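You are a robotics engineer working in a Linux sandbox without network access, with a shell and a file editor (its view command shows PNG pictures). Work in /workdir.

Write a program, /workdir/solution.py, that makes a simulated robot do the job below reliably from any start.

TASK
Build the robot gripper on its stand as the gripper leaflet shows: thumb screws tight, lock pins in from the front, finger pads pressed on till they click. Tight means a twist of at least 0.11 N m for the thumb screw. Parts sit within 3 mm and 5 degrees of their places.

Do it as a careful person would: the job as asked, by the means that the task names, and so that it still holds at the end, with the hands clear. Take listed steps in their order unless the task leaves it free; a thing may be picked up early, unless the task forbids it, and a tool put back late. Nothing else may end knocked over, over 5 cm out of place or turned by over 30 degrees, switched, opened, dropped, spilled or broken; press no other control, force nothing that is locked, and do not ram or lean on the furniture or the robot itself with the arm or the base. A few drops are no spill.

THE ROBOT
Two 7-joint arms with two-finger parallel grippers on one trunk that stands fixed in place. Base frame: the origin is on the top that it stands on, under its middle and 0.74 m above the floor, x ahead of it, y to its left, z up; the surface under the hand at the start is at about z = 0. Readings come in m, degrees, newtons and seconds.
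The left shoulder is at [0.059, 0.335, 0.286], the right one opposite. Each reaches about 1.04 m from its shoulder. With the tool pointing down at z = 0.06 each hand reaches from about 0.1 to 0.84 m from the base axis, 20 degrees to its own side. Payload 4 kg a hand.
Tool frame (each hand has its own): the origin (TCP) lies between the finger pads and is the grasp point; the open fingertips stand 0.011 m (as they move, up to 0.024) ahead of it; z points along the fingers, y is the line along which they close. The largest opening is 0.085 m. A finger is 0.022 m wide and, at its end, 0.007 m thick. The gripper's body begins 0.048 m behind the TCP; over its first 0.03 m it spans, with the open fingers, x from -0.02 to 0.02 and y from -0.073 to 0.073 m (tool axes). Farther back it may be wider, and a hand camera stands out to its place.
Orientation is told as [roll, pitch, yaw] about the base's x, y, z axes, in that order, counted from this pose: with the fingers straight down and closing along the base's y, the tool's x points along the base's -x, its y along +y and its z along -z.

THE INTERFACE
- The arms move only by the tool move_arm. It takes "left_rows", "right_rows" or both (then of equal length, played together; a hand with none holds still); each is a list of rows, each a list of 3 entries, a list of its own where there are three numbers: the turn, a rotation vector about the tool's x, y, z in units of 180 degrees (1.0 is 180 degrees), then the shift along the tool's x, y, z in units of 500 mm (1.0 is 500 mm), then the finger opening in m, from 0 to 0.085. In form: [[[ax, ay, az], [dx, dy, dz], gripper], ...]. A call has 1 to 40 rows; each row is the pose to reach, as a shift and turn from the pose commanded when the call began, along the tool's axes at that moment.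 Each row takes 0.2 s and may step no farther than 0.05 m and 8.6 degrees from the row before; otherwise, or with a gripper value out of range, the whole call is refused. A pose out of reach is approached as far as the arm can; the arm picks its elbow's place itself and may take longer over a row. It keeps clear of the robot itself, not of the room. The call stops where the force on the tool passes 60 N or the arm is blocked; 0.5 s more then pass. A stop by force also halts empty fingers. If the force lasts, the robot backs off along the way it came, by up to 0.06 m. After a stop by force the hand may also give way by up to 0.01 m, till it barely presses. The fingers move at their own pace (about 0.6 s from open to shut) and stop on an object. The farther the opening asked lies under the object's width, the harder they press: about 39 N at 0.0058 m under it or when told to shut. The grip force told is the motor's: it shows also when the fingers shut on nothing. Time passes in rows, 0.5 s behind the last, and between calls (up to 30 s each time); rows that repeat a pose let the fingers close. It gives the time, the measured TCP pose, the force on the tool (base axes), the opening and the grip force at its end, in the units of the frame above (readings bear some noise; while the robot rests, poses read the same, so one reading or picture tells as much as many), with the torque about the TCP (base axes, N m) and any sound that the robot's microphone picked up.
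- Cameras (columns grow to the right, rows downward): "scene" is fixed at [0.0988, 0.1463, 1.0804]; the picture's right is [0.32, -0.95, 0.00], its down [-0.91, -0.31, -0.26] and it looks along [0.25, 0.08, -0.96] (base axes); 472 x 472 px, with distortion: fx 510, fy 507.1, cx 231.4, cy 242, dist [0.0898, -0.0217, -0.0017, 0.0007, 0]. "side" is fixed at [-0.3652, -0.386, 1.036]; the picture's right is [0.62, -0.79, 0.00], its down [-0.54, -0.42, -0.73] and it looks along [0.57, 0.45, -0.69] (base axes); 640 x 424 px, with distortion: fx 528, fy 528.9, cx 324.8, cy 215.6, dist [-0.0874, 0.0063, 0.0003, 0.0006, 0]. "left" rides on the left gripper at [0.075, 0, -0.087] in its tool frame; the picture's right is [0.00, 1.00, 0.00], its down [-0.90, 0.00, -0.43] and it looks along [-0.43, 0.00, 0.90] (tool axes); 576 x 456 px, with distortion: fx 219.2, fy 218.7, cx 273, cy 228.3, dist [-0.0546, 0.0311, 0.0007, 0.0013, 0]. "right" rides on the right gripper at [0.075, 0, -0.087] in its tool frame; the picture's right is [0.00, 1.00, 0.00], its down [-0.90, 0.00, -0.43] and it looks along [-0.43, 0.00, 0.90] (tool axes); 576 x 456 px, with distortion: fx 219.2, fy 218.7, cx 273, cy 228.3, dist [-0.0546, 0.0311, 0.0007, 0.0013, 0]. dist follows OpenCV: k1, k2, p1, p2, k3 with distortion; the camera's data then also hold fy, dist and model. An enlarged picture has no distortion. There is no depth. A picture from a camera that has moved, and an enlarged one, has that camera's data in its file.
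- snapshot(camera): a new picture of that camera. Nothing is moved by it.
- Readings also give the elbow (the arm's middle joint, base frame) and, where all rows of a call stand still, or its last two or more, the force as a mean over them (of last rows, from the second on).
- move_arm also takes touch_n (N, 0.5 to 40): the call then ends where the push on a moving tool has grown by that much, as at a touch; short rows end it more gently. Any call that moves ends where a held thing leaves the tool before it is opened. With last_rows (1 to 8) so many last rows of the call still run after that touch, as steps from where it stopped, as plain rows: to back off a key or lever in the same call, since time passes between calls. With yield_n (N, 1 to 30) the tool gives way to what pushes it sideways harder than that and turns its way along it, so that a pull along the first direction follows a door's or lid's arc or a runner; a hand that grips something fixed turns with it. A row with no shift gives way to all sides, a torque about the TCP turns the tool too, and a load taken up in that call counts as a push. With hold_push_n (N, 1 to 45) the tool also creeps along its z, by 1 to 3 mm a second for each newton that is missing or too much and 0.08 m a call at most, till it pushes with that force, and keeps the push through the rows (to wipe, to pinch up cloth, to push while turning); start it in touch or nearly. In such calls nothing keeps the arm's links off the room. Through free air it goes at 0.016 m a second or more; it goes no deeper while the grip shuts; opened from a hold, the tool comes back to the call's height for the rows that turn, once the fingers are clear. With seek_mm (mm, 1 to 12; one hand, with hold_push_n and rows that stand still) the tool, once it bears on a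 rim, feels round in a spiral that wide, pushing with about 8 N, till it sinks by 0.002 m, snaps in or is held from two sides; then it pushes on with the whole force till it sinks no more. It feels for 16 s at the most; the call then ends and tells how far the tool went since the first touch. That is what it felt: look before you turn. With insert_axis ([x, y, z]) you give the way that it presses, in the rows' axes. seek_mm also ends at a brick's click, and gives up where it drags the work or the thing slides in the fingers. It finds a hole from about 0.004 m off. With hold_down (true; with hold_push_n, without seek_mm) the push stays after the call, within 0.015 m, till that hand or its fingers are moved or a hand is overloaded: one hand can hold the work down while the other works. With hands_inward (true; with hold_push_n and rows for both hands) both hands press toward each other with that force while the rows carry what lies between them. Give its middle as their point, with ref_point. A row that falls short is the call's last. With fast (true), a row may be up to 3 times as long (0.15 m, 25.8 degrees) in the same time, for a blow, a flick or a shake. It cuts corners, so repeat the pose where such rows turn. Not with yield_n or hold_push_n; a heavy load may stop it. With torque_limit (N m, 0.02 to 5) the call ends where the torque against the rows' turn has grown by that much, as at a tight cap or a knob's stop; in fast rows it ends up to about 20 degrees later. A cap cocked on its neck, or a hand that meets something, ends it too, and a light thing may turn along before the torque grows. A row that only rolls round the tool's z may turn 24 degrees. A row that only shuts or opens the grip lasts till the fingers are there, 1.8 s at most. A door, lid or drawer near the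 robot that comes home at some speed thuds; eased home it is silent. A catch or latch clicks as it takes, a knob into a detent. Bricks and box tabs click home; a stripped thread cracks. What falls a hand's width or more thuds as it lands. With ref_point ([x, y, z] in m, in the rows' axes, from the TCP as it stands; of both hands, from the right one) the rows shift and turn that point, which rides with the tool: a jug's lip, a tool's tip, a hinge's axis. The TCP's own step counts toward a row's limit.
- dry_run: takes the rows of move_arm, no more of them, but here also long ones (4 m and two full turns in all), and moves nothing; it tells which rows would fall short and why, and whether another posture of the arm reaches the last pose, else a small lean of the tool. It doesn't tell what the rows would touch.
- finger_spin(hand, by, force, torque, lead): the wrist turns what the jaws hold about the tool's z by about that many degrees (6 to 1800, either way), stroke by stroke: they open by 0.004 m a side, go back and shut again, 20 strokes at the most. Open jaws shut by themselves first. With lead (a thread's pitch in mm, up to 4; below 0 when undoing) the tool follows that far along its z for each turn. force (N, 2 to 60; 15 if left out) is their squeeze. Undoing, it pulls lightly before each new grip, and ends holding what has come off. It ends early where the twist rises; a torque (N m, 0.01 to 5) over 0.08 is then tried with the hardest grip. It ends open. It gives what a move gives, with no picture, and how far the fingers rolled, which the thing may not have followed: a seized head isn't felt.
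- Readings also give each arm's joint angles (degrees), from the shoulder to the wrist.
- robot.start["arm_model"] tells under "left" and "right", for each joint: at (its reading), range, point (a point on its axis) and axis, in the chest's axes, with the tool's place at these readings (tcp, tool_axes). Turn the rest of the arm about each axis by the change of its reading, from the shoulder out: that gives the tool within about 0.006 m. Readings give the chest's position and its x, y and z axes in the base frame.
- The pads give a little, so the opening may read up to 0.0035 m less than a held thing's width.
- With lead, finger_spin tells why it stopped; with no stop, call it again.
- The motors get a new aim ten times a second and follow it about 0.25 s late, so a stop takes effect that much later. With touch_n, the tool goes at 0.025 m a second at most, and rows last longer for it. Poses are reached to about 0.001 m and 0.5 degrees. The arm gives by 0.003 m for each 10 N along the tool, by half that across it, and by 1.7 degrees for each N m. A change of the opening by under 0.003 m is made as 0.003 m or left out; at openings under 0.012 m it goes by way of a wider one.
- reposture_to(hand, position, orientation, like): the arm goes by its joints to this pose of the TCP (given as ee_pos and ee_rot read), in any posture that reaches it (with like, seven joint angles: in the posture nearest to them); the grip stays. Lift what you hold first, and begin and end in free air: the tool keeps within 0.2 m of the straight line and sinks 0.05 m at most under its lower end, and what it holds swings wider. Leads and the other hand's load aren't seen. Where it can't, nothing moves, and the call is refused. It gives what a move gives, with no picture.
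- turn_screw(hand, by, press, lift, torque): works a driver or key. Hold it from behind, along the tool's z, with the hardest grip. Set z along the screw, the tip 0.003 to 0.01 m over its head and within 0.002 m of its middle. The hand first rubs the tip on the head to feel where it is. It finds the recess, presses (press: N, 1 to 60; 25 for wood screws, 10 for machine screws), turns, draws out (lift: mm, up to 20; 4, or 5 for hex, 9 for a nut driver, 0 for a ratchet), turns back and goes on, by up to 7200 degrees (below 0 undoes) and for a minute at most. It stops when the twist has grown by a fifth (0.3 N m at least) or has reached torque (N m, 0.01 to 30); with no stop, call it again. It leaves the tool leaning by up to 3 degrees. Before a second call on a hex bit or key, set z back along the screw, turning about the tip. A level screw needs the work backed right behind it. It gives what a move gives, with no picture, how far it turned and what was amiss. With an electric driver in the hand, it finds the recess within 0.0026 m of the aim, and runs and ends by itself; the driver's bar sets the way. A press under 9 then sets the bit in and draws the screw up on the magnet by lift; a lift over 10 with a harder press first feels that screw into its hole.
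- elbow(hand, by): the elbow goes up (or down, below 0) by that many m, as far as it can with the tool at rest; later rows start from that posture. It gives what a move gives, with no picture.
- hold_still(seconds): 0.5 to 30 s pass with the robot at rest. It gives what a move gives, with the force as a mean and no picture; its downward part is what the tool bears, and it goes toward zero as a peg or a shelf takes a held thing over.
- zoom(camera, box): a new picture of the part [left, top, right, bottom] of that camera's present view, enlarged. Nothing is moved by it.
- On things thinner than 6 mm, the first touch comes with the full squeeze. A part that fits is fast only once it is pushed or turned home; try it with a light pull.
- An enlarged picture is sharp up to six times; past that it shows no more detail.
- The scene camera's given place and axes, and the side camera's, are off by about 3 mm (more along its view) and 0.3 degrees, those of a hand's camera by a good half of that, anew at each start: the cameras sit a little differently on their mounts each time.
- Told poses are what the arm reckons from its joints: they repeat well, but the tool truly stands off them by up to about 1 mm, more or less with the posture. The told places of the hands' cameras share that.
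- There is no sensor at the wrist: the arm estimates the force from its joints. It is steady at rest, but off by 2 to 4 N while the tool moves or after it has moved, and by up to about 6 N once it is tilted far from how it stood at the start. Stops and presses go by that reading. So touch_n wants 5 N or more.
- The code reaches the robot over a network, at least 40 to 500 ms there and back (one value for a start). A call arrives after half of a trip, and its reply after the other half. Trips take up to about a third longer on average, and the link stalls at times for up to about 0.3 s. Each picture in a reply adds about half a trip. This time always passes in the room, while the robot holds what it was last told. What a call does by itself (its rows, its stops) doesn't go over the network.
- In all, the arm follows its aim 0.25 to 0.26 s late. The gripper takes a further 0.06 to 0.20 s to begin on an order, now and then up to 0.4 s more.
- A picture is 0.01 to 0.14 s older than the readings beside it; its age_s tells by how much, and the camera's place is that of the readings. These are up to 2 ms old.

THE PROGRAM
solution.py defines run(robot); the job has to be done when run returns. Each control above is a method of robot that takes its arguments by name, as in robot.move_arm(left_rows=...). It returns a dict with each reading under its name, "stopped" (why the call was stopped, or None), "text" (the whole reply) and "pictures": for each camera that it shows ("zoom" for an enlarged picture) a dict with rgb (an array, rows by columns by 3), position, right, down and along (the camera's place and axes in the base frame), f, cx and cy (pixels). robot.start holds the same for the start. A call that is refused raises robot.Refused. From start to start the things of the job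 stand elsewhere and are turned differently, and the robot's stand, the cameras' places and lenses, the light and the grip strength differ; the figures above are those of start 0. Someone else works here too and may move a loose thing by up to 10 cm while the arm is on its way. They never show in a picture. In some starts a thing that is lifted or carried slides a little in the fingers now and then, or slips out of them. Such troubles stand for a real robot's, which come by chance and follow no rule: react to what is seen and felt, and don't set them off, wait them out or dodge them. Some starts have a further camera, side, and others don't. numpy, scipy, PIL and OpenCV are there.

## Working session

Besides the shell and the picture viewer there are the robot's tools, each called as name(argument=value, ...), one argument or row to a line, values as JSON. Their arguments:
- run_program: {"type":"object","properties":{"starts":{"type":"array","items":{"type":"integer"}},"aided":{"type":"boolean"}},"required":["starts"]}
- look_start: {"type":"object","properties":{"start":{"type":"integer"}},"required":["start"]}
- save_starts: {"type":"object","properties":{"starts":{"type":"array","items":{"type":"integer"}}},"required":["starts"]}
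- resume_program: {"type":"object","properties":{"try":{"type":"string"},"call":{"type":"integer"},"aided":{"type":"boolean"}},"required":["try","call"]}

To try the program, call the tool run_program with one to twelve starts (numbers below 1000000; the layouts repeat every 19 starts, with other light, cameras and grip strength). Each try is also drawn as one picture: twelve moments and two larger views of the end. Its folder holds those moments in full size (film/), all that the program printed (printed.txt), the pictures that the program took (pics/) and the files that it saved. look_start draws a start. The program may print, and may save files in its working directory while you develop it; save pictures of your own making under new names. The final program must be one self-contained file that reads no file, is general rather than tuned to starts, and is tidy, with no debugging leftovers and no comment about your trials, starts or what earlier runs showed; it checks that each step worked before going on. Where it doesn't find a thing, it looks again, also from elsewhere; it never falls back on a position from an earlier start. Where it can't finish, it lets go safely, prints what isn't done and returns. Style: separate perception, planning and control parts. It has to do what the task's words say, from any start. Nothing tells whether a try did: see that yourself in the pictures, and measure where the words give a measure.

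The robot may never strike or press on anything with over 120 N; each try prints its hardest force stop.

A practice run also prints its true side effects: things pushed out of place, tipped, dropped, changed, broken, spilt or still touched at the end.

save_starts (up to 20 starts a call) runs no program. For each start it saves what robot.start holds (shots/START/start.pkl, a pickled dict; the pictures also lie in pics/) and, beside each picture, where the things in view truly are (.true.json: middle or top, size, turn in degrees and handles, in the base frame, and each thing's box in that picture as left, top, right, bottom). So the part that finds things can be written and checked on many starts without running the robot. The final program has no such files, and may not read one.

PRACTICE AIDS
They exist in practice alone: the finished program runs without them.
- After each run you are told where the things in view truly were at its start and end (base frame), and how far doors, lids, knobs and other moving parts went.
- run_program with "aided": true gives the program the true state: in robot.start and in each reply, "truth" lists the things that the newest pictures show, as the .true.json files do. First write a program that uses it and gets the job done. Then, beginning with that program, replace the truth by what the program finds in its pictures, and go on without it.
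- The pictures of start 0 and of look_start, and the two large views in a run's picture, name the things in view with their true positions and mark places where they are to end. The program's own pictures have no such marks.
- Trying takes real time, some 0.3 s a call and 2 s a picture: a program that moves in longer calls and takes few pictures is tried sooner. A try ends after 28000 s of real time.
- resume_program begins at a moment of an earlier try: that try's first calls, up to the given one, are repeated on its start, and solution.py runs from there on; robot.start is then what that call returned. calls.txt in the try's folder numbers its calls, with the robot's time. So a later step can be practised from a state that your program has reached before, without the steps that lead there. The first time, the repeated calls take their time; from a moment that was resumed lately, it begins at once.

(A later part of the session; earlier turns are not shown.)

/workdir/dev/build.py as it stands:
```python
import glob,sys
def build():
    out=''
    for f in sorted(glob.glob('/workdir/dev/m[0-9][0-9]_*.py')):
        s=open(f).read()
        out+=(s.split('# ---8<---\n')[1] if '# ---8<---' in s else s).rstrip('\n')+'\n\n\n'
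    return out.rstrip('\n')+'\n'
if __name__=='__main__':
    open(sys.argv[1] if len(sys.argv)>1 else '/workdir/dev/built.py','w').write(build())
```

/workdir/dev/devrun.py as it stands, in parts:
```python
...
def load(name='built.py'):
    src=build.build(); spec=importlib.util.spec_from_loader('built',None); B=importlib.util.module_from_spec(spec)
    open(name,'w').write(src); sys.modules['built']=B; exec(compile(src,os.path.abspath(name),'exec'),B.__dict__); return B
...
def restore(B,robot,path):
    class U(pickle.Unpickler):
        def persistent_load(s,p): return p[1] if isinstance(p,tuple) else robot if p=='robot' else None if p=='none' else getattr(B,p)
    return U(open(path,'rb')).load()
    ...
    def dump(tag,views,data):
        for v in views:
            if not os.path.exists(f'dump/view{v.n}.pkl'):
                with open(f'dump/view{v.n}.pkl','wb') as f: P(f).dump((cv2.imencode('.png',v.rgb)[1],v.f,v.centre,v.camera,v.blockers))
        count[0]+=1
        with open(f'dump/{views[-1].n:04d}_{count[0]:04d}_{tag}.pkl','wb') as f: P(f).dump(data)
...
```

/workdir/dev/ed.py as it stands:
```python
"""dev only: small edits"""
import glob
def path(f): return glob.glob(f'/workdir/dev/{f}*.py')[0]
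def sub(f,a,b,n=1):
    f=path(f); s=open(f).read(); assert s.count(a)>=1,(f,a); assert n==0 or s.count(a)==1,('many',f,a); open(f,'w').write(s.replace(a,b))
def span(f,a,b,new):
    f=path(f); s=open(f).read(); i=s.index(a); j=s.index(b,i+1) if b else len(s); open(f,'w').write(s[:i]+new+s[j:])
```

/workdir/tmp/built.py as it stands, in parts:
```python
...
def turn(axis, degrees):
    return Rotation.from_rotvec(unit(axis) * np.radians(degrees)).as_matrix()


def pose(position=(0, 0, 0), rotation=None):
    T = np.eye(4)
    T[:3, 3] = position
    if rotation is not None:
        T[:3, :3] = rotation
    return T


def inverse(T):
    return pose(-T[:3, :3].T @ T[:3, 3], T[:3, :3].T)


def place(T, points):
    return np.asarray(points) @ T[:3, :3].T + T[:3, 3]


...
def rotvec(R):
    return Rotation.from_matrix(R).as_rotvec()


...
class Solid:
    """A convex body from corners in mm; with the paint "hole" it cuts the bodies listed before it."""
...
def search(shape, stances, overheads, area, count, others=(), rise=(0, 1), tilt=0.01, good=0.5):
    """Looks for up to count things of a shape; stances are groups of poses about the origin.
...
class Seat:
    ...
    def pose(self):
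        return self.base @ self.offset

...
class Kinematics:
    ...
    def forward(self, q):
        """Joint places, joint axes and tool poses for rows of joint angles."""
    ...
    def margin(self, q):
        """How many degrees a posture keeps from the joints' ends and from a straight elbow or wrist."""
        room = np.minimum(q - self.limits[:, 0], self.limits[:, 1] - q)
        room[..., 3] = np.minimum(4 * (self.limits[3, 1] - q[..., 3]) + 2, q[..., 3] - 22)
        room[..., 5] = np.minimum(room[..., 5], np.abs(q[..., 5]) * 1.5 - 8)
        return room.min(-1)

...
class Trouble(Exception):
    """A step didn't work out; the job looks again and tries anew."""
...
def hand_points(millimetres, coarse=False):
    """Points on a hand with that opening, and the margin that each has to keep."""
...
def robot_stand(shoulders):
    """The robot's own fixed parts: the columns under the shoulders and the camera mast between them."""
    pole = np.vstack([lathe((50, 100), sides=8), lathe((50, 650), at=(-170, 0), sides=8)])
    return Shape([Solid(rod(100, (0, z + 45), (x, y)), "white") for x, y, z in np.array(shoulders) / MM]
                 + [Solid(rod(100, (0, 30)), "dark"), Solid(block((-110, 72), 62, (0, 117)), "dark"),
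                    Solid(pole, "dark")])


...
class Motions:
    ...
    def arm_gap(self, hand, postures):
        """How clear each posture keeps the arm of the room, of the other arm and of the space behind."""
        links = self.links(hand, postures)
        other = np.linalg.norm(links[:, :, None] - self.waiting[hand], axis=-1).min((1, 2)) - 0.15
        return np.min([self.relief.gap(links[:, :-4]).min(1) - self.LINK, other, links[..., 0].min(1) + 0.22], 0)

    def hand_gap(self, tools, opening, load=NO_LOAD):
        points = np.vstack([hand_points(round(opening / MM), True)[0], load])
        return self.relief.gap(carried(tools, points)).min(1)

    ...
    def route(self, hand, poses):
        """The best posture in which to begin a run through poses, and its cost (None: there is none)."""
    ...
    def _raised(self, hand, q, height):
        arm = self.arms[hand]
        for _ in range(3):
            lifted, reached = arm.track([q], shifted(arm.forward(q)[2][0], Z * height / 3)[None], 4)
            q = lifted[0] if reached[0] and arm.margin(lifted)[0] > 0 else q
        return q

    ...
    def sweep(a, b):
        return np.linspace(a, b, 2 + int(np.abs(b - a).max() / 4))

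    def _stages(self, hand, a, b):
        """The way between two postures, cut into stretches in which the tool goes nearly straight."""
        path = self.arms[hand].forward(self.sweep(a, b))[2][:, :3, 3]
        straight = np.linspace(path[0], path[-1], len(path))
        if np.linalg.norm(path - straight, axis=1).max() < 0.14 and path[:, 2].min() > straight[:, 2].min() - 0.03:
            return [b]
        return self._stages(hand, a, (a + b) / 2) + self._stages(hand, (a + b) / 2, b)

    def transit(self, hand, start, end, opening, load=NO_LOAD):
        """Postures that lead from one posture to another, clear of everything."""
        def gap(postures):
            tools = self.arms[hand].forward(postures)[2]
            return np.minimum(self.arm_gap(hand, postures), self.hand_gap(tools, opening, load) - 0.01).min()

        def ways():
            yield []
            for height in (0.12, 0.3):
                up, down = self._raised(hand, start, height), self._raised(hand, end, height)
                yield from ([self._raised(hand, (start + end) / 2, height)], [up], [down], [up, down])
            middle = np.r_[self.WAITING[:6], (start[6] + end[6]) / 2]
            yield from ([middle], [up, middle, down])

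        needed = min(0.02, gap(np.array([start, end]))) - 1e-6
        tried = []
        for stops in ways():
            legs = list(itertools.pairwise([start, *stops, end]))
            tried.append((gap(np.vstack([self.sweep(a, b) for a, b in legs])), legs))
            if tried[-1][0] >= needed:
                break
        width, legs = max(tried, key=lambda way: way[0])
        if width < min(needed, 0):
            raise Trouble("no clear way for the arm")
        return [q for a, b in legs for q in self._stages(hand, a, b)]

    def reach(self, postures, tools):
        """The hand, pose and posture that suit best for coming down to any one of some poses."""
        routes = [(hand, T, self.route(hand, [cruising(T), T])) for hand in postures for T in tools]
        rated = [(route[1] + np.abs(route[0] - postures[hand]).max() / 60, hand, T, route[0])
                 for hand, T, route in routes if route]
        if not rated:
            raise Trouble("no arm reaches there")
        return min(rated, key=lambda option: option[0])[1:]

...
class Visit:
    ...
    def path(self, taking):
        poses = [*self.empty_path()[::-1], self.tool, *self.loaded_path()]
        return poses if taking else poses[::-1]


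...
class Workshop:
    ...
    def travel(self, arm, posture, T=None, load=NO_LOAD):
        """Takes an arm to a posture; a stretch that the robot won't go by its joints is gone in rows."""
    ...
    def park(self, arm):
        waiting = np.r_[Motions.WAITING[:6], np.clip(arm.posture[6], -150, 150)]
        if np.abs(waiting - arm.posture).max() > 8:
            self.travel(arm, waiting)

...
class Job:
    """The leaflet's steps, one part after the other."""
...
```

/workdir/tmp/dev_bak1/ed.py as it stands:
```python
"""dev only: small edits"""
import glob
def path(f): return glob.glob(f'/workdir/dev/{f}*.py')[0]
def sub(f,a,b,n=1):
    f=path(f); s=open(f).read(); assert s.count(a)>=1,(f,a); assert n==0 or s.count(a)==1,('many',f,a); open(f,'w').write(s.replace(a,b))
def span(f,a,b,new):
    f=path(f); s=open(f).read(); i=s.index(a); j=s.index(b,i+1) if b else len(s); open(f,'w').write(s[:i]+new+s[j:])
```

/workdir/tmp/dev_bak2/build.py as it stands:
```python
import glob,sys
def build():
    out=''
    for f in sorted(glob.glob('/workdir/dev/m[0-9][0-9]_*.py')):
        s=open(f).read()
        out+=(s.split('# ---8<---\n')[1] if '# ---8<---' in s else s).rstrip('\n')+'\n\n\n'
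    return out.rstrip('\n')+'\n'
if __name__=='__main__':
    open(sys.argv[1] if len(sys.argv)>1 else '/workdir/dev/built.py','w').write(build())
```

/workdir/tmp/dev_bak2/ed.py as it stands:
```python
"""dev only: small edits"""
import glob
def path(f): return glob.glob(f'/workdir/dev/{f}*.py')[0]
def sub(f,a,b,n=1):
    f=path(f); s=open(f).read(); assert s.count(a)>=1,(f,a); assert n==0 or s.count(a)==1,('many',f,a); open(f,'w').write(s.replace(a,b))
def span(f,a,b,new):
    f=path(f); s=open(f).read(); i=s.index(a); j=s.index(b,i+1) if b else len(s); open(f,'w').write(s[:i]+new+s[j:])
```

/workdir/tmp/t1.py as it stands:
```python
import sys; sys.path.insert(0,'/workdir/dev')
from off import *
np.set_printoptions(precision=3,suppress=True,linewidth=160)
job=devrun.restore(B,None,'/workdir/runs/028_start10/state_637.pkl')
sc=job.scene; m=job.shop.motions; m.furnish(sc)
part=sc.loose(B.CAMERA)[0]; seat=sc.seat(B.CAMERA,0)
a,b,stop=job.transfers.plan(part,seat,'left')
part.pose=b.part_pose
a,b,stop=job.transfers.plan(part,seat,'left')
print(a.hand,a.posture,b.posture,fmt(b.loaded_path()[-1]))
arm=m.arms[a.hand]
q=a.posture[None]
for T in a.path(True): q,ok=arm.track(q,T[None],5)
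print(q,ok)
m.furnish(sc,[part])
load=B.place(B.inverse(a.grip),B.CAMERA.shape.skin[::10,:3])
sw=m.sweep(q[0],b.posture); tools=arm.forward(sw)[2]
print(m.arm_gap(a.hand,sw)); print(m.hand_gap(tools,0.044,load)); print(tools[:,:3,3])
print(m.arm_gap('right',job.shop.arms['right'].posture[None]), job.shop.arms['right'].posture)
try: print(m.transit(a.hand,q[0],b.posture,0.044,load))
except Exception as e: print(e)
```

```bash
cd /workdir; cat > solution.py <<'E'
import sys; sys.path.insert(0,'/workdir/dev')
import devrun,pickle,re,numpy as np
def run(robot):
    B=devrun.load(); job=B.Job(robot); shop=job.shop; m=shop.motions
    shop.park(shop.arms['right'])
    arm=shop.arms['left']; T=B.pose((0.33,-0.1,0.25),B.TOOL_DOWN); q,_=m.route('left',[T]); shop.travel(arm,q,T)
    rng=np.random.default_rng(0); out=[]; col=m.arms['right'].shoulder
    for k in range(260):
        a=rng.uniform(20,100); z=rng.uniform(0.02,0.25); d=B.turn(B.Z,a)@B.X
        R=B.turn(B.turn(B.Z,rng.uniform(0,360))@B.X,rng.uniform(0,45))@B.turn(B.Z,rng.uniform(-170,170))@B.TOOL_DOWN
        Ts=[B.pose(np.r_[col[:2],z]+d*r,R) for r in np.linspace(0.30,0.07,40)]
        rows=[[(B.rotvec(t[:3,:3])/np.pi).tolist(),(t[:3,3]/0.5).tolist(),0.04] for t in B.inverse(arm.aim)@np.array(Ts)]
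        try: r=robot.dry_run(left_rows=rows)
        except robot.Refused as e: print(e); continue
        if k<3: print(r['text'][:700],list(r))
        out.append((Ts,r['text']))
    pickle.dump(out,open('dry.pkl','wb'))
E
```

```text
(no output)
```

run_program(
  starts=[5],
)

```text
start 5: the program ran to its end; ended at 78 s after 263 calls; force stops 0; side effects: none; picture: runs/029_start5/film.png
truly, at the start (base frame, m): jaw rack middle [0.076, 0.181, 0.018], turned -177.0 degrees; gripper finger middle [0.343, 0.363, 0.042], turned -84.0 degrees; lock pin middle [0.221, 0.335, 0.026], turned -84.0 degrees; jaw sensor middle [0.292, 0.181, 0.033], turned -84.0 degrees; jaw rack middle [0.098, 0.004, 0.018], turned 134.0 degrees; gripper finger middle [0.324, -0.145, 0.042], turned 174.0 degrees; lock pin middle [0.209, -0.211, 0.026], turned -60.0 degrees; jaw sensor middle [0.339, -0.321, 0.033], turned -60.0 degrees; jaw pinion middle [0.463, 0.356, 0.012], turned -150.0 degrees; gripper cover middle [0.369, -0.246, 0.019], turned -60.0 degrees; wrist camera middle [0.375, 0.071, 0.01], turned -52.0 degrees; finger pad middle [0.216, 0.206, 0.019], turned -113.0 degrees; thumb screw middle [0.287, 0.232, 0.027], turned 96.0 degrees; finger pad middle [0.269, -0.311, 0.019], turned -134.0 degrees; thumb screw middle [0.303, -0.232, 0.018], turned 31.0 degrees; left parts board middle [0.281, 0.262, 0.018], turned -84.0 degrees
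truly, at the end (base frame, m): jaw rack middle [0.076, 0.181, 0.018], turned -177.0 degrees; gripper finger middle [0.343, 0.363, 0.042], turned -84.0 degrees; lock pin middle [0.221, 0.335, 0.026], turned -84.0 degrees; jaw sensor middle [0.292, 0.181, 0.033], turned -84.0 degrees; jaw rack middle [0.098, 0.004, 0.018], turned 134.0 degrees; gripper finger middle [0.324, -0.145, 0.042], turned 174.0 degrees; lock pin middle [0.209, -0.211, 0.026], turned -60.0 degrees; jaw sensor middle [0.339, -0.321, 0.033], turned -60.0 degrees; jaw pinion middle [0.463, 0.356, 0.012], turned -150.0 degrees; gripper cover middle [0.369, -0.246, 0.019], turned -60.0 degrees; wrist camera middle [0.375, 0.071, 0.01], turned -52.0 degrees; finger pad middle [0.216, 0.206, 0.019], turned -113.0 degrees; thumb screw middle [0.287, 0.232, 0.027], turned 96.0 degrees; finger pad middle [0.269, -0.311, 0.019], turned -134.0 degrees; thumb screw middle [0.303, -0.232, 0.018], turned 31.0 degrees; right parts board middle [0.294, -0.253, 0.018], turned -60.0 degrees
left hand would fall short: row 28, 29, 30, 31, 32, 33, 34, 35, 36, 37, 38, 39, 40 (row 28: the arm would meet the other arm; short by 0.007 m and 0.0 degrees; no clear posture reaches the last pose from here) ['stopped', 'text', 'left hand would fall short', 'pictures']
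left hand would fall short: row 1, 2, 3, 4, 5, 6, 7, 8, 9, 10, 11, 12, 13, 14, 15, 16, 17, 18, 19, 20, 21, 22, 23, 24, 25, 26, 27, 28, 29, 30, 31, 32, 33, 34, 35, 36, 37, 38, 39, 40 (row 1: the arm would meet the robot's body; short by 0.053 m and 26.0 degrees; no clear posture reaches the last pose from here) ['stopped', 'text', 'left hand would fall short', 'pictures']
left hand would fall short: row 1, 2, 3, 4, 5, 6, 7, 8, 9, 26, 27, 28, 29, 30, 31, 32, 33, 34, 35, 36, 37, 38, 39, 40 (row 1: the arm would meet the robot's body; short by 0.024 m and 6.0 degrees; no clear posture reaches the last pose from here) ['stopped', 'text', 'left hand would fall short', 'pictures']
```

```bash
cd /workdir; cat > tmp/t2.py <<'E'
import sys; sys.path.insert(0,'/workdir/dev')
from off import *
import pickle
np.set_printoptions(precision=3,suppress=True,linewidth=160)
out=pickle.load(open('runs/029_start5/dry.pkl','rb'))
job=devrun.restore(B,None,'/workdir/runs/027_start5/state_2.pkl'); m=job.shop.motions
col=m.arms['right'].shoulder; print(col)
rows=[]
import collections; c=collections.Counter()
for Ts,t in out:
    g=re.search(r'\(row (\d+): (.*?); short by ([\d.]+) m',t)
    if not g: c['ok']+=1; continue
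    n=int(g.group(1)); c[g.group(2),n==1]+=1
    if n>1 and 'other arm' in g.group(2):
        T=Ts[n-2]
        P=B.place(T,np.outer([0,-.05,-.1,-.15,-.2,-.25,-.3],B.Z)); cam=B.place(T,(0.075,0,-0.087))
        d=np.hypot(*(P-col)[:,:2].T)
        pts=B.place(T,B.hand_points(40,True)[0])
        rows.append([T[2,3],*d,np.hypot(*(cam-col)[:2]),np.hypot(*(pts-col)[:,:2].T).min()])
print(c); rows=np.array(rows); print(rows[np.argsort(rows[:,1:8].min(1))][::3]); print(len(rows))
E
python tmp/t2.py
```

```text
[ 0.06  -0.336  0.286]
Counter({('the arm would meet the other arm', False): 124, ("the arm would meet the robot's body", False): 61, ("the arm would meet the robot's body", True): 30, ('joint 6, 7 at its end (1 is at the shoulder)', True): 20, ('joint 7 at its end (1 is at the shoulder)', True): 7, ('joint 4 at its end (1 is at the shoulder)', True): 5, ('joint 6 at its end (1 is at the shoulder)', False): 4, ('joint 6, 7 at its end (1 is at the shoulder)', False): 3, ('joint 7 at its end (1 is at the shoulder)', False): 2, ('joint 6 at its end (1 is at the shoulder)', True): 2, ('the arm would meet the other arm', True): 1, ('joint 2, 6, 7 at its end (1 is at the shoulder)', False): 1})
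[[0.202 0.247 0.215 0.182 0.15  0.118 0.086 0.055 0.164 0.079]
 [0.241 0.158 0.141 0.123 0.106 0.09  0.075 0.061 0.122 0.045]
 [0.185 0.141 0.128 0.115 0.102 0.089 0.076 0.064 0.175 0.049]
 [0.19  0.241 0.21  0.179 0.148 0.119 0.091 0.068 0.133 0.063]
 [0.113 0.176 0.159 0.142 0.126 0.109 0.092 0.075 0.156 0.074]
 [0.119 0.158 0.14  0.123 0.108 0.095 0.085 0.08  0.172 0.059]
 [0.152 0.217 0.189 0.162 0.136 0.114 0.095 0.085 0.171 0.079]
 [0.15  0.153 0.139 0.127 0.115 0.105 0.096 0.09  0.131 0.066]
 [0.148 0.094 0.115 0.138 0.16  0.183 0.206 0.23  0.089 0.064]
 [0.157 0.094 0.121 0.148 0.175 0.203 0.23  0.257 0.08  0.065]
 [0.221 0.099 0.129 0.16  0.192 0.224 0.256 0.288 0.108 0.07 ]
 [0.185 0.223 0.202 0.181 0.161 0.14  0.12  0.101 0.17  0.092]
 [0.068 0.182 0.169 0.156 0.142 0.129 0.116 0.102 0.108 0.047]
 [0.208 0.176 0.152 0.131 0.114 0.104 0.103 0.111 0.201 0.063]
 [0.065 0.147 0.134 0.123 0.114 0.108 0.105 0.105 0.142 0.064]
 [0.172 0.105 0.11  0.114 0.118 0.123 0.127 0.131 0.175 0.062]
 [0.075 0.117 0.115 0.114 0.112 0.11  0.108 0.107 0.178 0.06 ]
 [0.094 0.117 0.114 0.112 0.11  0.108 0.108 0.108 0.175 0.059]
 [0.15  0.182 0.159 0.138 0.122 0.112 0.111 0.117 0.153 0.065]
 [0.214 0.111 0.141 0.173 0.205 0.238 0.272 0.306 0.159 0.081]
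 [0.233 0.111 0.126 0.14  0.155 0.169 0.184 0.198 0.066 0.049]
 [0.155 0.123 0.121 0.119 0.117 0.116 0.114 0.112 0.184 0.065]
 [0.065 0.265 0.24  0.214 0.189 0.164 0.139 0.115 0.204 0.122]
 [0.119 0.117 0.121 0.126 0.131 0.136 0.141 0.146 0.101 0.055]
 [0.183 0.117 0.12  0.124 0.127 0.131 0.135 0.139 0.079 0.04 ]
 [0.197 0.135 0.132 0.129 0.126 0.124 0.121 0.118 0.098 0.051]
 [0.21  0.135 0.133 0.13  0.128 0.126 0.124 0.122 0.204 0.066]
 [0.201 0.123 0.124 0.126 0.127 0.128 0.13  0.131 0.197 0.061]
 [0.226 0.129 0.129 0.129 0.129 0.129 0.129 0.129 0.203 0.064]
 [0.214 0.129 0.133 0.138 0.145 0.152 0.161 0.17  0.119 0.074]
 [0.072 0.153 0.149 0.145 0.141 0.138 0.135 0.132 0.1   0.053]
 [0.202 0.135 0.143 0.151 0.16  0.168 0.176 0.185 0.146 0.081]
 [0.21  0.135 0.142 0.151 0.161 0.172 0.184 0.197 0.075 0.056]
 [0.249 0.135 0.141 0.148 0.155 0.161 0.168 0.175 0.157 0.078]
 [0.106 0.153 0.148 0.144 0.141 0.139 0.138 0.138 0.102 0.058]
 [0.196 0.141 0.141 0.141 0.141 0.141 0.141 0.141 0.087 0.044]
 [0.23  0.141 0.143 0.145 0.149 0.153 0.157 0.162 0.072 0.05 ]
 [0.082 0.147 0.146 0.146 0.145 0.145 0.144 0.143 0.096 0.05 ]
 [0.126 0.147 0.153 0.159 0.166 0.173 0.18  0.187 0.085 0.065]
 [0.122 0.158 0.157 0.155 0.154 0.152 0.151 0.149 0.086 0.061]
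 [0.175 0.164 0.162 0.16  0.158 0.156 0.154 0.153 0.096 0.062]
 [0.161 0.176 0.171 0.169 0.169 0.173 0.179 0.188 0.097 0.073]]
124
```

```bash
cd /workdir; cp -r dev tmp/dev_bak3; cat > tmp/e.py <<'E'
import sys; sys.path.insert(0,'/workdir/dev')
from ed import *
sub('m31','Solid(rod(100, (0, z + 45), (x, y)), "white")','Solid(rod(130, (0, z + 45), (x, y)), "white")')
span('m32','    def transit(','    def reach(','''    def _usual_ways(self, hand, start, end):
        yield [start, end]
        for height in (0.12, 0.3):
            up, over, down = (self._raised(hand, q, height) for q in (start, (start + end) / 2, end))
            yield from ([start, *stops, end] for stops in ([over], [up], [down], [up, down]))
        middle = np.r_[self.WAITING[:6], (start[6] + end[6]) / 2]
        yield from ([start, middle, end], [start, up, middle, down, end])

    def _detour(self, hand, start, end, clear):
        """A clear way between two postures, found by growing a tree at random from each (None: none is found)."""
        rng, trees = np.random.default_rng(0), ([[start]], [[end]])
        for n in range(2000):
            way, onward = (tree[rng.integers(len(tree))] for tree in (trees[n % 2], trees[1 - n % 2]))
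            q = way[-1] + rng.normal(0, 12, 7)
            if self.arms[hand].margin(q) > 2 and clear([way[-1], q]):
                trees[n % 2].append([*way, q])
                if clear([q, onward[-1]]):
                    return [*way, q, *onward[::-1]][::-1 if n % 2 else 1]
        return None

    def transit(self, hand, start, end, opening, load=NO_LOAD):
        """Postures that lead from one posture to another, clear of everything."""
        def gap(way):
            postures = np.vstack([self.sweep(a, b) for a, b in itertools.pairwise(way)])
            tools = self.arms[hand].forward(postures)[2]
            return np.minimum(self.arm_gap(hand, postures), self.hand_gap(tools, opening, load) - 0.01).min()

        at_ends = min(gap([start, start]), gap([end, end]))
        for wanted in (0.02, 0.01, 0.0):
            def clear(way):
                return gap(way) >= min(wanted, at_ends) - 1e-6

            way = next(filter(clear, self._usual_ways(hand, start, end)), None)
            if way is None and wanted < 0.02:
                way = self._detour(hand, start, end, clear)
            if way:
                return [q for a, b in itertools.pairwise(way) for q in self._stages(hand, a, b)]
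        raise Trouble("no clear way for the arm")

''')
E
python tmp/e.py; cat >> tmp/t1.py <<'E'
import time
t=time.time(); q=np.array([92.,49,-20,82,48,106,26]); print(np.array(m.transit('right',q,np.r_[m.WAITING[:6],26],0.03)),time.time()-t)
E
python tmp/t1.py | tail -12
```

```text
 [ 0.258 -0.064  0.201]
 [ 0.239 -0.081  0.205]
 [ 0.218 -0.097  0.21 ]
 [ 0.195 -0.114  0.215]
 [ 0.17  -0.129  0.22 ]]
[0.035] [  1.  -20.1   0.5  60.1   0.3  74.9  31.9]
[array([  3.341,  41.584,  -7.238,  57.047, -39.619,  93.37 , -34.083]), array([-17.881,  30.018, -44.514,  43.34 , -24.056,  89.222, -23.828]), array([  86.382,   40.08 ,  -43.969,   86.222,   51.116,   87.471, -103.855]), array([  93.26 ,   47.373,  -16.423,   84.956,   66.282,   88.759, -121.255]), array([  93.857,   51.782,  -19.049,   74.818,   54.362,  105.261, -145.236])]
[[ 95.948  45.897  -0.998  97.844  55.6    79.558  26.624]
 [ 36.197  14.44    3.836  83.858  15.437  74.083  27.585]
 [-23.554 -17.018   8.671  69.872 -24.727  68.607  28.545]
 [ -8.445 -35.185  -7.479  60.496 -27.9    72.375  11.049]
 [  0.    -20.      0.     60.      0.     75.     26.   ]] 0.14847445487976074
```

```bash
cd /workdir; sed -n '/^def housing_shape/,/^def board_shape/p;/^def rack_shape/,/^def screw_shape/p;/^def pinion_shape/,/^def rack/p' dev/m11_parts.py | head -90; for r in 027_start{0,1,2,3,4,5} 028_start{6,8,9,10,12}; do echo "--$r"; FIT=1 W=130 dev/lg $r '==== cover' '==== thumb' | grep -E 'touch [0-9-]|seek [0-9-]|housing n=|misfit|plan|!!' | head -9; done
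```

```text
def housing_shape():
    """The housing on its stand: origin in the middle of its top, x to the right, y to the back."""
    pieces = [Solid(block(148, 54, (-33.3, 0)), "dark", 1.4),
              Solid(block(101, 44.6, (-11.8, 0)), "hole"),
              Solid(block(100.9, 44.5, (-12.5, -11.75)), "steel"),
              Solid(lathe((5.9, -12), (5.9, -0.3), (4.3, 0.5)), "steel"),
              Solid(block(120, 90, (-70, -62.3)), "steel", 1.0),
              Solid(block(25.4, (-40.6, -27), (-28.6, -9.8)), "steel", 0.4),
              Solid(block(18.5, (-37.25, -28.65), (-26.5, -9.8)), "hole")]
    for x in (-1, 1):
        pieces += [Solid(rod(10.6, (-3, 0), (64 * x, 0)), "brass"),
                   Solid(rod(5.6, (-12, 0), (64 * x, 0)), "hole"),
                   Solid(block(19.5, (-41.45, -27), (-28.6, -9.8)) + 62 * x * X, "steel", 0.4),
                   Solid(block(12.6, (-38.2, -27.6), (-25, -9.8)) + 62 * x * X, "hole")]
    return Shape(pieces, 2.2)


def board_shape():
def pinion_shape():
    tooth = np.array([(r, side * width / 2, z) for r, width in ((9.3, 3.0), (11.5, 3.3), (13.7, 1.1))
                      for side in (-1, 1) for z in (0, 11)])
    return Shape([Solid(rod(19.3, (0, 11)), "brass"),
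                  *[Solid(tooth @ turn(Z, a).T, "brass") for a in range(0, 360, 30)],
                  Solid(lathe((14, 11), (14, 23.3), (12.6, 24)), "brass"),
                  Solid(rod(6.4, (0, 24)), "hole")])


def rack_shape():
def rack_shape():
    """A rack: origin under its post, the bar along x."""
    tooth = np.array([(side * width / 2, y, z) for width, y in ((5.2, -14.6), (1.3, -10.3))
                      for side in (-1, 1) for z in (0, 11.5)])
    return Shape([Solid(block((-8.9, 62.9), (-21.7, -14.6), (0, 11.5)), "steel", 0.3),
                  Solid(block((-8.9, 8.9), (-14.6, 7.9), (0, 11.5)), "steel", 0.3),
                  *[Solid(tooth + (13 + 2 * np.pi * n) * X, "steel") for n in range(8)],
                  Solid(block(11.9, 15.9, (11.5, 35.8)), "steel", 0.8),
                  Solid(cross_rod(5.4, (-7.95, 7.95), (0, 26.7)), "hole")])


def cover_shape():
    pieces = [Solid(block(148, 54, (0, 4.8)), "green", 1.0), Solid(rod(14.35, (0, 4.8)), "hole")]
    for x in (-1, 1):
        pieces += [Solid(rod(6.4, (0, 4.8), (64 * x, 0)), "hole"),
                   Solid(block((22.65 * x, 47.3 * x), 16.6, (0, 4.8)), "hole")]
    return Shape(pieces, 2.0)


def screw_shape():
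--027_start0
== plan cover right w=54.0 tilt 1>0 to=seat grip <0.00 0.00 18.91 | 0.0 180.0 0.0> 0.6s
  . housing n=1 e=0.62 p=0.00 s=0.01 by <-0.04 0.21 -0.00 | -0.0 -0.0 0.0>
  . housing n=2 e=0.56 p=0.00 s=0.01 by <-0.31 0.39 -0.18 | -0.0 0.0 0.0>
  * touch 0.0004986 <-0.00 0.02 0.50 | 0.0 0.0 -0.2>
  . housing n=1 e=0.78 p=0.91 s=0.58 by <0.07 0.73 -0.45 | -0.2 0.0 0.0>
  . housing n=1 e=0.76 p=0.91 s=0.58 by <-0.72 0.41 -0.10 | -0.2 0.0 -0.1>
  * misfit <-0.48 0.13 0.46 | 0.1 0.1 -0.0>
--027_start1
== plan cover left w=54.0 tilt 0>0 to=seat grip <0.00 0.00 18.91 | 0.0 180.0 0.0> 0.5s
  . housing n=1 e=0.27 p=0.00 s=0.01 by <0.32 0.15 0.04 | -0.0 0.0 -0.0>
  . housing n=2 e=0.60 p=0.00 s=0.02 by <0.71 1.45 0.02 | -0.0 -0.0 -0.0>
  * touch 0.01309 <0.31 -0.30 13.09 | -0.0 0.1 -0.1>
  * seek 0.001089 <-0.65 -1.59 1.09 | 0.3 -0.0 0.3>
  . housing n=1 e=0.72 p=0.91 s=0.57 by <-0.01 -0.37 -0.07 | 0.0 0.1 0.0>
  . housing n=1 e=0.78 p=1.00 s=0.53 by <0.13 -0.00 1.08 | -0.1 -0.0 -0.1>
  * misfit <-0.24 -0.03 0.49 | 0.0 0.1 0.3>
--027_start2
== plan cover left w=54.0 tilt 2>0 to=seat grip <0.00 0.00 18.91 | 0.0 180.0 0.0> 0.7s
!! Trying again: the left hand didn't get where it should (stopped in row 4 (left hand): the held thing left the tool; the command
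!! Looking again: the cover has slipped out of the fingers.
== plan cover right w=54.0 tilt 3>0 to=seat grip <0.00 0.00 18.91 | 0.0 180.0 0.0> 0.3s
!! Trying again: the right hand didn't get where it should (stopped in row 4 (right hand): the held thing left the tool; the comma
!! Looking again: the cover has slipped out of the fingers.
== plan cover right w=54.0 tilt 9>7 to=seat grip <2.17 0.00 20.11 | -179.7 -0.0 11.0> 1.0s
  . housing n=1 e=0.66 p=0.00 s=0.04 by <0.88 -0.12 0.24 | 0.0 0.0 -0.1>
  . housing n=2 e=0.86 p=0.00 s=0.01 by <0.22 0.04 0.12 | 0.0 -0.0 -0.0>
--027_start3
== plan cover right w=54.0 tilt 2>0 to=seat grip <0.00 0.00 17.41 | 0.0 180.0 0.0> 0.5s
  . housing n=1 e=0.89 p=0.00 s=0.03 by <0.79 0.06 0.14 | 0.0 -0.0 -0.0>
  . housing n=2 e=0.93 p=0.00 s=0.04 by <-0.31 0.06 -0.08 | 0.0 -0.0 -0.1>
  * touch 0.002356 <-0.09 -0.02 2.36 | 0.1 -0.1 -0.1>
  . housing n=1 e=0.65 p=0.91 s=0.57 by <0.30 0.97 -0.80 | 0.3 0.1 0.1>
  . housing n=1 e=0.75 p=1.00 s=0.58 by <-0.04 0.47 0.29 | -0.1 0.0 -0.1>
  * misfit <0.46 0.76 0.02 | -3.0 0.2 0.1>
--027_start4
== plan cover left w=54.0 tilt 0>0 to=seat grip <0.00 0.00 18.91 | 0.0 180.0 0.0> 0.9s
  . housing n=1 e=0.49 p=0.00 s=0.02 by <-0.11 -0.02 -0.03 | 0.0 0.0 0.0>
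  . housing n=2 e=0.87 p=1.00 s=0.02 by <0.03 -0.32 0.04 | 0.0 -0.0 -0.1>
  * touch 0.01223 <0.10 0.17 12.23 | -0.2 -0.1 -0.0>
  * seek 0.00123 <-0.00 -0.81 1.23 | 0.2 -0.1 0.1>
  . housing n=1 e=0.75 p=1.00 s=0.48 by <-1.02 0.24 1.29 | -0.1 0.1 0.3>
  . housing n=1 e=0.86 p=1.00 s=0.49 by <0.73 -0.26 0.77 | -0.1 -0.0 0.0>
  * misfit <-0.33 -0.10 0.55 | 0.1 0.1 0.0>
--027_start5
== plan cover left w=54.0 tilt 2>0 to=seat grip <0.00 0.00 17.41 | 0.0 180.0 0.0> 0.6s
  . housing n=1 e=0.86 p=0.00 s=0.06 by <0.04 -0.84 0.04 | 0.0 0.0 0.1>
  . housing n=2 e=0.89 p=0.00 s=0.04 by <0.32 0.71 0.15 | -0.0 -0.0 -0.2>
  * touch 0.001442 <0.27 -0.39 1.44 | 0.2 0.0 0.1>
  . housing n=1 e=0.86 p=1.00 s=0.44 by <-0.52 -0.21 0.69 | -0.0 0.1 -0.0>
  . housing n=1 e=0.75 p=0.91 s=0.52 by <-0.48 0.17 0.50 | -0.1 -0.0 -0.1>
  * misfit <0.57 -0.02 0.38 | 0.0 0.1 0.2>
--028_start6
== plan cover right w=54.0 tilt 1>0 to=seat grip <0.00 0.00 17.41 | 0.0 180.0 0.0> 1.3s
  . housing n=1 e=0.56 p=0.00 s=0.03 by <0.03 -0.01 0.03 | -0.0 -0.0 0.1>
  . housing n=2 e=0.29 p=0.00 s=0.02 by <0.39 0.57 0.18 | -0.0 -0.0 0.1>
  * touch 0.01339 <0.46 -0.13 13.39 | -0.1 -0.2 -0.1>
  * seek 0.002893 <2.04 -0.02 2.89 | 0.3 0.2 -0.1>
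  . housing n=1 e=0.71 p=1.00 s=0.48 by <0.67 1.15 0.67 | -0.1 0.1 0.0>
  . housing n=1 e=0.77 p=1.00 s=0.52 by <0.73 1.01 1.47 | -0.1 0.0 0.1>
  * misfit <0.64 -0.01 0.59 | -0.1 -0.0 -0.0>
--028_start8
== plan cover left w=54.0 tilt 0>0 to=seat grip <0.00 0.00 18.91 | 0.0 180.0 0.0> 1.1s
  . housing n=1 e=0.41 p=0.00 s=0.02 by <0.02 0.21 0.00 | -0.0 0.0 0.0>
  . housing n=2 e=0.92 p=0.00 s=0.01 by <0.10 1.29 -0.03 | -0.0 0.0 -0.0>
  * touch 0.01293 <-0.23 0.26 12.93 | 0.1 0.1 0.2>
  * seek 0.0007308 <-0.53 -0.20 0.73 | -0.1 -0.2 -0.0>
  . housing n=1 e=0.78 p=0.91 s=0.58 by <0.55 1.07 -0.32 | -0.1 0.1 0.1>
  . housing n=1 e=0.80 p=1.00 s=0.55 by <0.52 0.25 0.06 | -0.1 -0.0 -0.0>
  * misfit <-0.44 0.10 0.49 | -0.1 -0.0 0.1>
--028_start9
== plan cover right w=54.0 tilt 1>0 to=seat grip <0.00 0.00 18.91 | 0.0 180.0 0.0> 1.7s
  . housing n=1 e=0.16 p=0.00 s=0.01 by <0.18 -0.03 0.02 | 0.0 0.0 -0.0>
  . housing n=2 e=0.75 p=0.00 s=0.03 by <0.91 0.36 0.24 | -0.0 -0.0 -0.1>
  * touch 0.001044 <-0.11 0.23 1.04 | -0.2 -0.2 0.2>
  . housing n=1 e=0.75 p=1.00 s=0.50 by <-0.39 1.13 0.39 | -0.0 0.1 0.0>
  . housing n=1 e=0.80 p=1.00 s=0.57 by <-0.08 0.42 1.04 | -0.1 -0.0 -0.2>
  * misfit <0.08 0.09 0.66 | -0.1 -0.0 0.0>
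--028_start10
== plan cover right w=54.0 tilt 1>0 to=seat grip <0.00 0.00 17.41 | 0.0 180.0 0.0> 0.6s
  . housing n=1 e=0.65 p=0.00 s=0.01 by <0.05 -0.16 0.01 | 0.0 0.0 -0.0>
  . housing n=2 e=0.90 p=0.00 s=0.02 by <-0.25 0.05 -0.10 | 0.0 0.0 0.0>
  * touch 0.01147 <-0.39 0.08 11.47 | -0.2 -0.1 0.2>
  * seek 0.001579 <-0.20 -0.58 1.58 | 0.2 0.6 -1.7>
  . housing n=1 e=0.65 p=1.00 s=0.55 by <0.05 -0.09 -1.39 | 0.3 0.1 0.1>
  . housing n=1 e=0.78 p=1.00 s=0.55 by <0.06 -1.46 -0.22 | -0.1 -0.0 -0.1>
  * misfit <-0.59 0.02 0.59 | -0.4 0.2 -1.1>
--028_start12
== plan cover left w=54.0 tilt 1>0 to=seat grip <0.00 0.00 17.41 | 0.0 180.0 0.0> 0.6s
  . housing n=1 e=0.72 p=0.00 s=0.04 by <-0.67 -0.29 -0.10 | 0.0 -0.0 -0.0>
  . housing n=2 e=0.00 p=0.00 s=0.00 by <0.00 0.00 0.00 | 0.0 0.0 0.0>
  * touch 0.01163 <0.38 -0.21 11.63 | 0.0 -0.1 0.0>
  * seek 0.001032 <-1.09 0.56 1.03 | -0.1 0.1 0.1>
  . housing n=1 e=0.83 p=0.91 s=0.56 by <-0.72 0.82 -0.65 | -0.2 0.0 0.4>
  . housing n=1 e=0.83 p=1.00 s=0.53 by <-0.06 0.16 -0.05 | -0.1 -0.0 -0.1>
  * misfit <-0.53 0.12 0.38 | -0.1 -0.0 0.1>
```

```bash
cd /workdir; python - <<'E'
import glob,re,collections,numpy as np
D=collections.defaultdict(list)
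for f in sorted(glob.glob('runs/02[78]_start*/log.txt')):
    kind=None; last=None
    for l in open(f):
        if l.startswith('== plan'): kind=re.match(r'== plan (.*?) (left|right)',l).group(1)+' '+re.search(r'to=(\w+)',l).group(1)
        m=re.match(r'  \. (\w+) n=2 e=([\d.]+) p=([\d.]+) s=([\d.]+) by <(\S+) (\S+) (\S+)',l)
        if m: last=m.groups()
        if l.startswith('  * touch') and last: D[kind,last[0]].append(list(map(float,last[1:]))); last=None
for k,v in D.items():
    v=np.array(v); print(k,len(v),'e',np.percentile(v[:,0],[0,10,50]).round(2),'s',np.percentile(v[:,2],[0,10,50]).round(2),'shift',np.percentile(np.linalg.norm(v[:,3:],axis=1),[50,90,100]).round(2))
E
sed -n '/^class Sighting/,/^def fit_from_many/p' dev/m20_view.py
```

```text
('pinion seat', 'housing') 13 e [0.72 0.76 0.81] s [0.1  0.19 0.48] shift [0.51 0.79 1.05]
('rack seat', 'housing') 26 e [0.7  0.78 0.82] s [0.08 0.17 0.3 ] shift [0.52 0.8  1.34]
('cover seat', 'housing') 16 e [0.   0.28 0.74] s [0.   0.01 0.02] shift [0.46 1.41 1.61]
('thumb screw seat', 'cover') 24 e [0.8  0.86 0.91] s [0.17 0.32 0.35] shift [0.47 0.77 0.91]
('finger seat', 'rack') 23 e [0.77 0.78 0.81] s [0.17 0.2  0.23] shift [0.22 0.35 0.42]
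('lock pin seat', 'finger') 20 e [0.66 0.71 0.78] s [0.27 0.36 0.44] shift [0.46 0.79 2.35]
('finger pad seat', 'finger') 20 e [0.67 0.7  0.77] s [0.89 0.92 0.98] shift [0.65 0.92 1.37]
('sensor seat', 'housing') 20 e [0.73 0.75 0.84] s [0.02 0.04 0.09] shift [0.41 0.77 0.99]
('wrist camera holder', 'housing') 8 e [0.8  0.84 0.88] s [0.13 0.14 0.24] shift [0.62 1.1  1.36]
('wrist camera seat', 'housing') 8 e [0.77 0.78 0.86] s [0.05 0.06 0.1 ] shift [0.25 0.37 0.54]
class Sighting:
    """A shape's pose as pictures give it, and how well they bear it out (0 to 1)."""

    def __init__(self, T, edges=0.0, paint=0.0, seen=0.0):
        self.pose, self.edges, self.paint, self.seen = T, edges, paint, seen
        self.score = edges * min(1.0, 0.15 + paint) * min(1.0, 0.3 + seen)


def fit(shape, T, views, spread, frame=None, others=(), reach=2 * MM):
    """Moves a shape from a guessed pose till its edges lie on those of the pictures.

    spread tells how far the guess may be off: in mm along and in degrees about the axes of
    frame (by default the base's, at the shape's middle). The search begins as wide as reach.
    """
    frame = pose(place(T, shape.middle)) if frame is None else frame
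    pivot, axes, guess = frame[:3, 3], frame[:3, :3], T
    distances = np.array([np.linalg.norm(place(T, shape.middle) - view.eye) for view in views])
    sway = np.maximum(0.08 * MM, 0.003 * (distances - 0.13)) * (len(views) > 1) + 1e-6
    stiffness = np.r_[np.array(spread[:3]) * MM, np.radians(spread[3:]), np.repeat(sway, 3)] ** -2.0
    change, chosen = np.zeros(len(stiffness)), [None] * len(views)
    pixel = np.maximum(0.25 * MM, distances / [view.f for view in views])
    for step, width in enumerate(np.r_[reach, np.geomspace(reach, 0.25 * MM, 9), 0.25 * MM]):
        normal, pull, agreed, total, whole = np.diag(stiffness), -stiffness * change, 0.0, 1e-9, 1e-9
        for n, view in enumerate(views):
            eye, own = place(inverse(T), view.eye), slice(6 + 3 * n, 9 + 3 * n)
            if step % 3 == 0:
                facing = shape.edges_facing(eye)
                chosen[n] = facing[view.open_to(place(T, shape.edges[facing, :3]), others)], len(facing)
            if len(chosen[n][0]) < 6:
                continue
            points, along, weight = shape.outline(eye, chosen[n][0])
            points, sigma = place(T, points), max(width, pixel[n])
            offsets, contrast, way = view.matches(points + change[own], along @ T[:3, :3].T, 2.6 * sigma,
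                                                  shape.ribbed and shape.on_contour(eye, chosen[n][0]))
            strength = saturate(contrast)
            vote = strength * np.sqrt(contrast) * np.exp(-0.5 * (offsets / sigma) ** 2)
            votes = vote.sum(1) + 1e-9
            trust = 0.5 * weight * votes / (votes + 0.7) / (0.3 * MM + sigma) ** 2
            J = np.zeros((len(points), len(change)))
            J[:, :3], J[:, 3:6], J[:, own] = way @ axes, np.cross(points - pivot - axes @ change[:3], way) @ axes, way
            normal += J.T @ (J * trust[:, None])
            pull += J.T @ (trust * (vote * offsets).sum(1) / votes)
            agreed += weight @ (strength * np.exp(-0.5 * (offsets / (1.3 * sigma)) ** 2)).max(1)
            total += weight.sum()
            whole = max(whole, len(points) / chosen[n][1])
        change += np.linalg.solve(normal, pull) * (1.3 if width > 0.4 * MM else 1.0)
        spin = Rotation.from_rotvec(axes @ change[3:6]).as_matrix()
        T = pose(pivot + axes @ change[:3] + spin @ (guess[:3, 3] - pivot), spin @ guess[:3, :3])
    return Sighting(T, agreed / total, paint_agreement(shape, T, views, others), whole)


def paint_agreement(shape, T, views, others=()):
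    """The share of the shape's visible surface that shows its paint; glare in one picture counts less."""
    shares = []
    for view in views:
        marks = shape.marks(unit(place(inverse(T), view.eye) - shape.middle)[None])[0, shape.EDGE_MARKS:]
        points = place(T, marks[:, :3])
        seen = view.open_to(points, others)
        if seen.any():
            shares.append((view.painted(points[seen], marks[seen, 6]).mean() + 1e-3) * np.ones(seen.sum()))
    shares = np.concatenate(shares or [[0.0]])
    return float(np.percentile(shares, 75))


def fit_from_many(shape, guesses, views, spread, frame=None, others=(), reach=2 * MM, enough=0.6):
```

```bash
cd /workdir; W=150 dev/lg 028_start11 '==== cover' '==== thumb' | head -70; echo; W=150 dev/lg 028_start7 '==== cover' | head -60
```

```text
==== cover 0 (state_107) cpu 14
== plan cover right w=54.0 tilt 2>0 to=seat grip <0.00 0.00 17.41 | 0.0 180.0 0.0> 0.8s
#109 reposture_to REFUSED it found no way there; nothing moved {'position': [0.432, -0.254, 0.22], 'orientation': [1.684, -0.225, 84.863], 'like': [10
#125 repo r   > 373.9 36.4 221.9 | 0.0 0.0 -105.2 F -1.0 -0.7 0.1 w0.0 q=[49, 28, -1, 86, 0, 66, 25] heard: thud stopped (right hand): the held thing 
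!! Trying again: the right arm was stopped on its way (stopped (right hand): the held thing left the tool; the commanded pose is now the measured one)
!! Looking again: the cover has slipped out of the fingers.
  * found cover 0.8901 <438.19 4.99 4.78 | -100.7 149.0 -1.2>
!! Looking again: the cover can't be gripped as it seems to lie.
  * found cover 0.8992 <439.26 4.57 1.91 | 100.5 -148.2 -1.5>
!! Looking again: the cover can't be gripped as it seems to lie.
  * found cover 0.8902 <438.75 5.34 -1.49 | 1.3 0.9 68.3>
!! Looking again: the cover can't be gripped as it seems to lie.
  * found cover 0.9113 <438.55 6.20 3.87 | 100.8 -149.1 0.2>
!! Looking again: the cover can't be gripped as it seems to lie.
#287 reposture_to REFUSED it found no way there; nothing moved {'position': [0.454, 0.009, 0.194], 'orientation': [-3.832, -11.688, 61.203], 'like': [
  * found cover 0.9233 <438.54 6.10 -1.11 | -0.2 0.1 68.2>
== plan cover left w=54.0 tilt 45>45 to=seat grip <35.20 0.00 21.74 | -0.0 -135.0 -0.0> 1.4s
  * like 0.764
  * like 0.5634
  * like 0.5993
  * like 0.7343
#327 move l n18 d27.0 g0 touch=6 > 358.1 23.6 104.0 | -0.1 45.1 -90.0 F -1.2 1.5 -0.5 w54.0  STOP row 14 touch
  * touch 0.01096 <-0.82 0.51 10.96 | -0.1 0.2 0.1>
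#328 move l n5 d0.0 g0 hold_=8 seek_=2 > 357.4 24.1 92.4 | -0.3 45.2 -90.3 F -1.4 1.3 1.5 w54.0  the left: [-0.0004, 0.002, -0.0088] STOP row 5 sank/h
  * seek -0.0005795 <-1.36 -0.16 -0.58 | -0.2 0.3 -0.0>
  * end -0.0005795 <-1.36 -0.16 -0.58 | -0.2 0.3 -0.0>
  * misfit <-0.40 0.34 0.20 | -0.4 0.2 0.2>
  * closed 0.0004246

==== cover 0 (state_111) cpu 17
== plan cover left w=54.0 tilt 0>0 to=seat grip <0.00 0.00 17.41 | 0.0 180.0 0.0> 1.2s
  . housing n=1 e=0.39 p=0.00 s=0.01 by <-0.46 0.08 -0.05 | -0.0 -0.0 0.0>
  . housing n=2 e=0.58 p=0.00 s=0.01 by <-0.07 1.51 -0.15 | -0.0 0.0 0.1>
#133 move l n18 d27.0 g0 touch=6 > 361.0 61.2 111.3 | 0.0 0.2 -89.9 F -0.4 0.0 1.2 w54.0  STOP row 4 touch
  * touch 0.0251 <0.16 0.21 25.10 | 0.0 -0.3 -0.0>
#134 move l n5 d0.0 g0 hold_=8 seek_=2 > 358.9 59.9 103.1 | -0.3 -1.3 -89.6 F 0.0 -0.3 -0.2 w54.0  the left: [-0.0023, -0.0013, -0.0083] STOP row 5 sa
  * seek 0.01691 <1.91 -1.98 16.91 | -0.3 -1.8 0.3>
  * end 0.01691 <1.91 -1.98 16.91 | -0.3 -1.8 0.3>
  * like 0.2494
  * like 0.4479
  . held <3.17 0.10 -0.78 | 0.4 -11.3 0.0> True
  * like 0.5651
  * like 0.7069
  . housing n=1 e=0.00 p=0.00 s=0.00 by <0.00 0.00 0.00 | 0.0 0.0 0.0>
  * like 0.6425
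  * like 0.6862
  . housing n=2 e=0.27 p=1.00 s=0.02 by <-0.17 -0.01 0.13 | 0.0 0.0 0.0>
#145 move l n18 d27.0 g0 touch=6 > 361.3 64.3 109.9 | 0.5 11.6 90.0 F -1.0 1.7 1.9 w54.0  STOP row 4 touch
  * touch 0.02499 <-0.08 -0.36 24.99 | 0.1 -0.0 -0.2>
#146 move l n5 d0.0 g0 hold_=8 seek_=2 > 359.5 65.6 102.1 | 0.4 14.8 90.1 F -0.3 1.2 1.0 w54.0  the left: [-0.0019, 0.0013, -0.0078] STOP row 5 sank/h
  * seek 0.01739 <0.33 1.40 17.39 | -0.0 3.2 -0.1>
  * end 0.01739 <0.33 1.40 17.39 | -0.0 3.2 -0.1>
  * like 0.4503
  * like 0.376
  . held <-2.42 -0.04 -0.38 | -0.3 9.2 -0.0> True
  . housing n=1 e=0.00 p=0.00 s=0.00 by <0.00 0.00 0.00 | 0.0 0.0 0.0>
  * like 0.5557
  * like 0.4966
#157 move l n18 d27.0 g0 touch=6 > 361.3 61.7 110.1 | 0.2 2.5 90.0 F 0.0 0.1 1.4 w54.0  STOP row 4 touch
  * touch 0.02528 <-0.22 -0.05 25.28 | 0.1 -0.0 -0.1>
#158 move l n5 d0.0 g0 hold_=8 seek_=2 > 359.0 62.5 102.3 | 0.4 4.9 90.5 F -0.7 0.4 1.6 w54.0  the left: [-0.0025, 0.001, -0.0079] STOP row 5 sank/hel
  * seek 0.01753 <-0.09 2.29 17.53 | 0.3 2.4 0.4>
  * end 0.01753 <-0.09 2.29 17.53 | 0.3 2.4 0.4>
  * like 0.08371
  * like 0.5495
  . held <-2.76 -0.18 -0.28 | -0.7 10.2 0.1> True
!! Trying again: the cover doesn't go in.
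  * like 0.7444
  * like 0.6553
  * like 0.7066
== plan cover left w=54.0 tilt 30>30 to=seat grip <-0.31 0.00 21.87 | -0.0 -150.0 -0.0> 1.4s
  * like 0.1923
  * like 0.597
  . held <-1.00 -0.10 1.69 | 0.1 -0.7 -0.1> True
  . housing n=1 e=0.00 p=0.00 s=0.00 by <0.00 0.00 0.00 | 0.0 0.0 0.0>
  * like 0.7992
  . housing n=2 e=0.59 p=0.00 s=0.03 by <0.15 -0.51 0.06 | 0.0 0.0 -0.0>
#197 move l n18 d27.0 g0 touch=6 > 358.4 61.1 114.2 | 0.0 30.4 90.1 F 0.4 0.3 1.7 w53.2  STOP row 7 touch
  * touch 0.01915 <-0.20 0.26 19.15 | -0.0 0.0 0.0>
#198 move l n5 d0.0 g0 hold_=8 seek_=2 > 357.3 62.5 107.9 | -0.5 29.8 89.4 F 0.2 0.1 -1.9 w54.0  the left: [-0.0014, 0.0016, -0.0061] STOP row 5 sank/
  * seek 0.01285 <1.47 1.16 12.85 | -0.5 -0.6 -0.4>
  * end 0.01285 <1.47 1.16 12.85 | -0.5 -0.6 -0.4>
  * like 0.18
  * like 0.3559
  . held <-2.93 0.02 -0.68 | -0.2 8.3 0.0> True
  . housing n=1 e=0.00 p=1.00 s=0.00 by <0.00 0.00 0.00 | 0.0 0.0 0.0>
  * like 0.133
  * like 0.1262
  . held <-13.24 -0.10 21.83 | 2.7 10.6 -0.8> True
```

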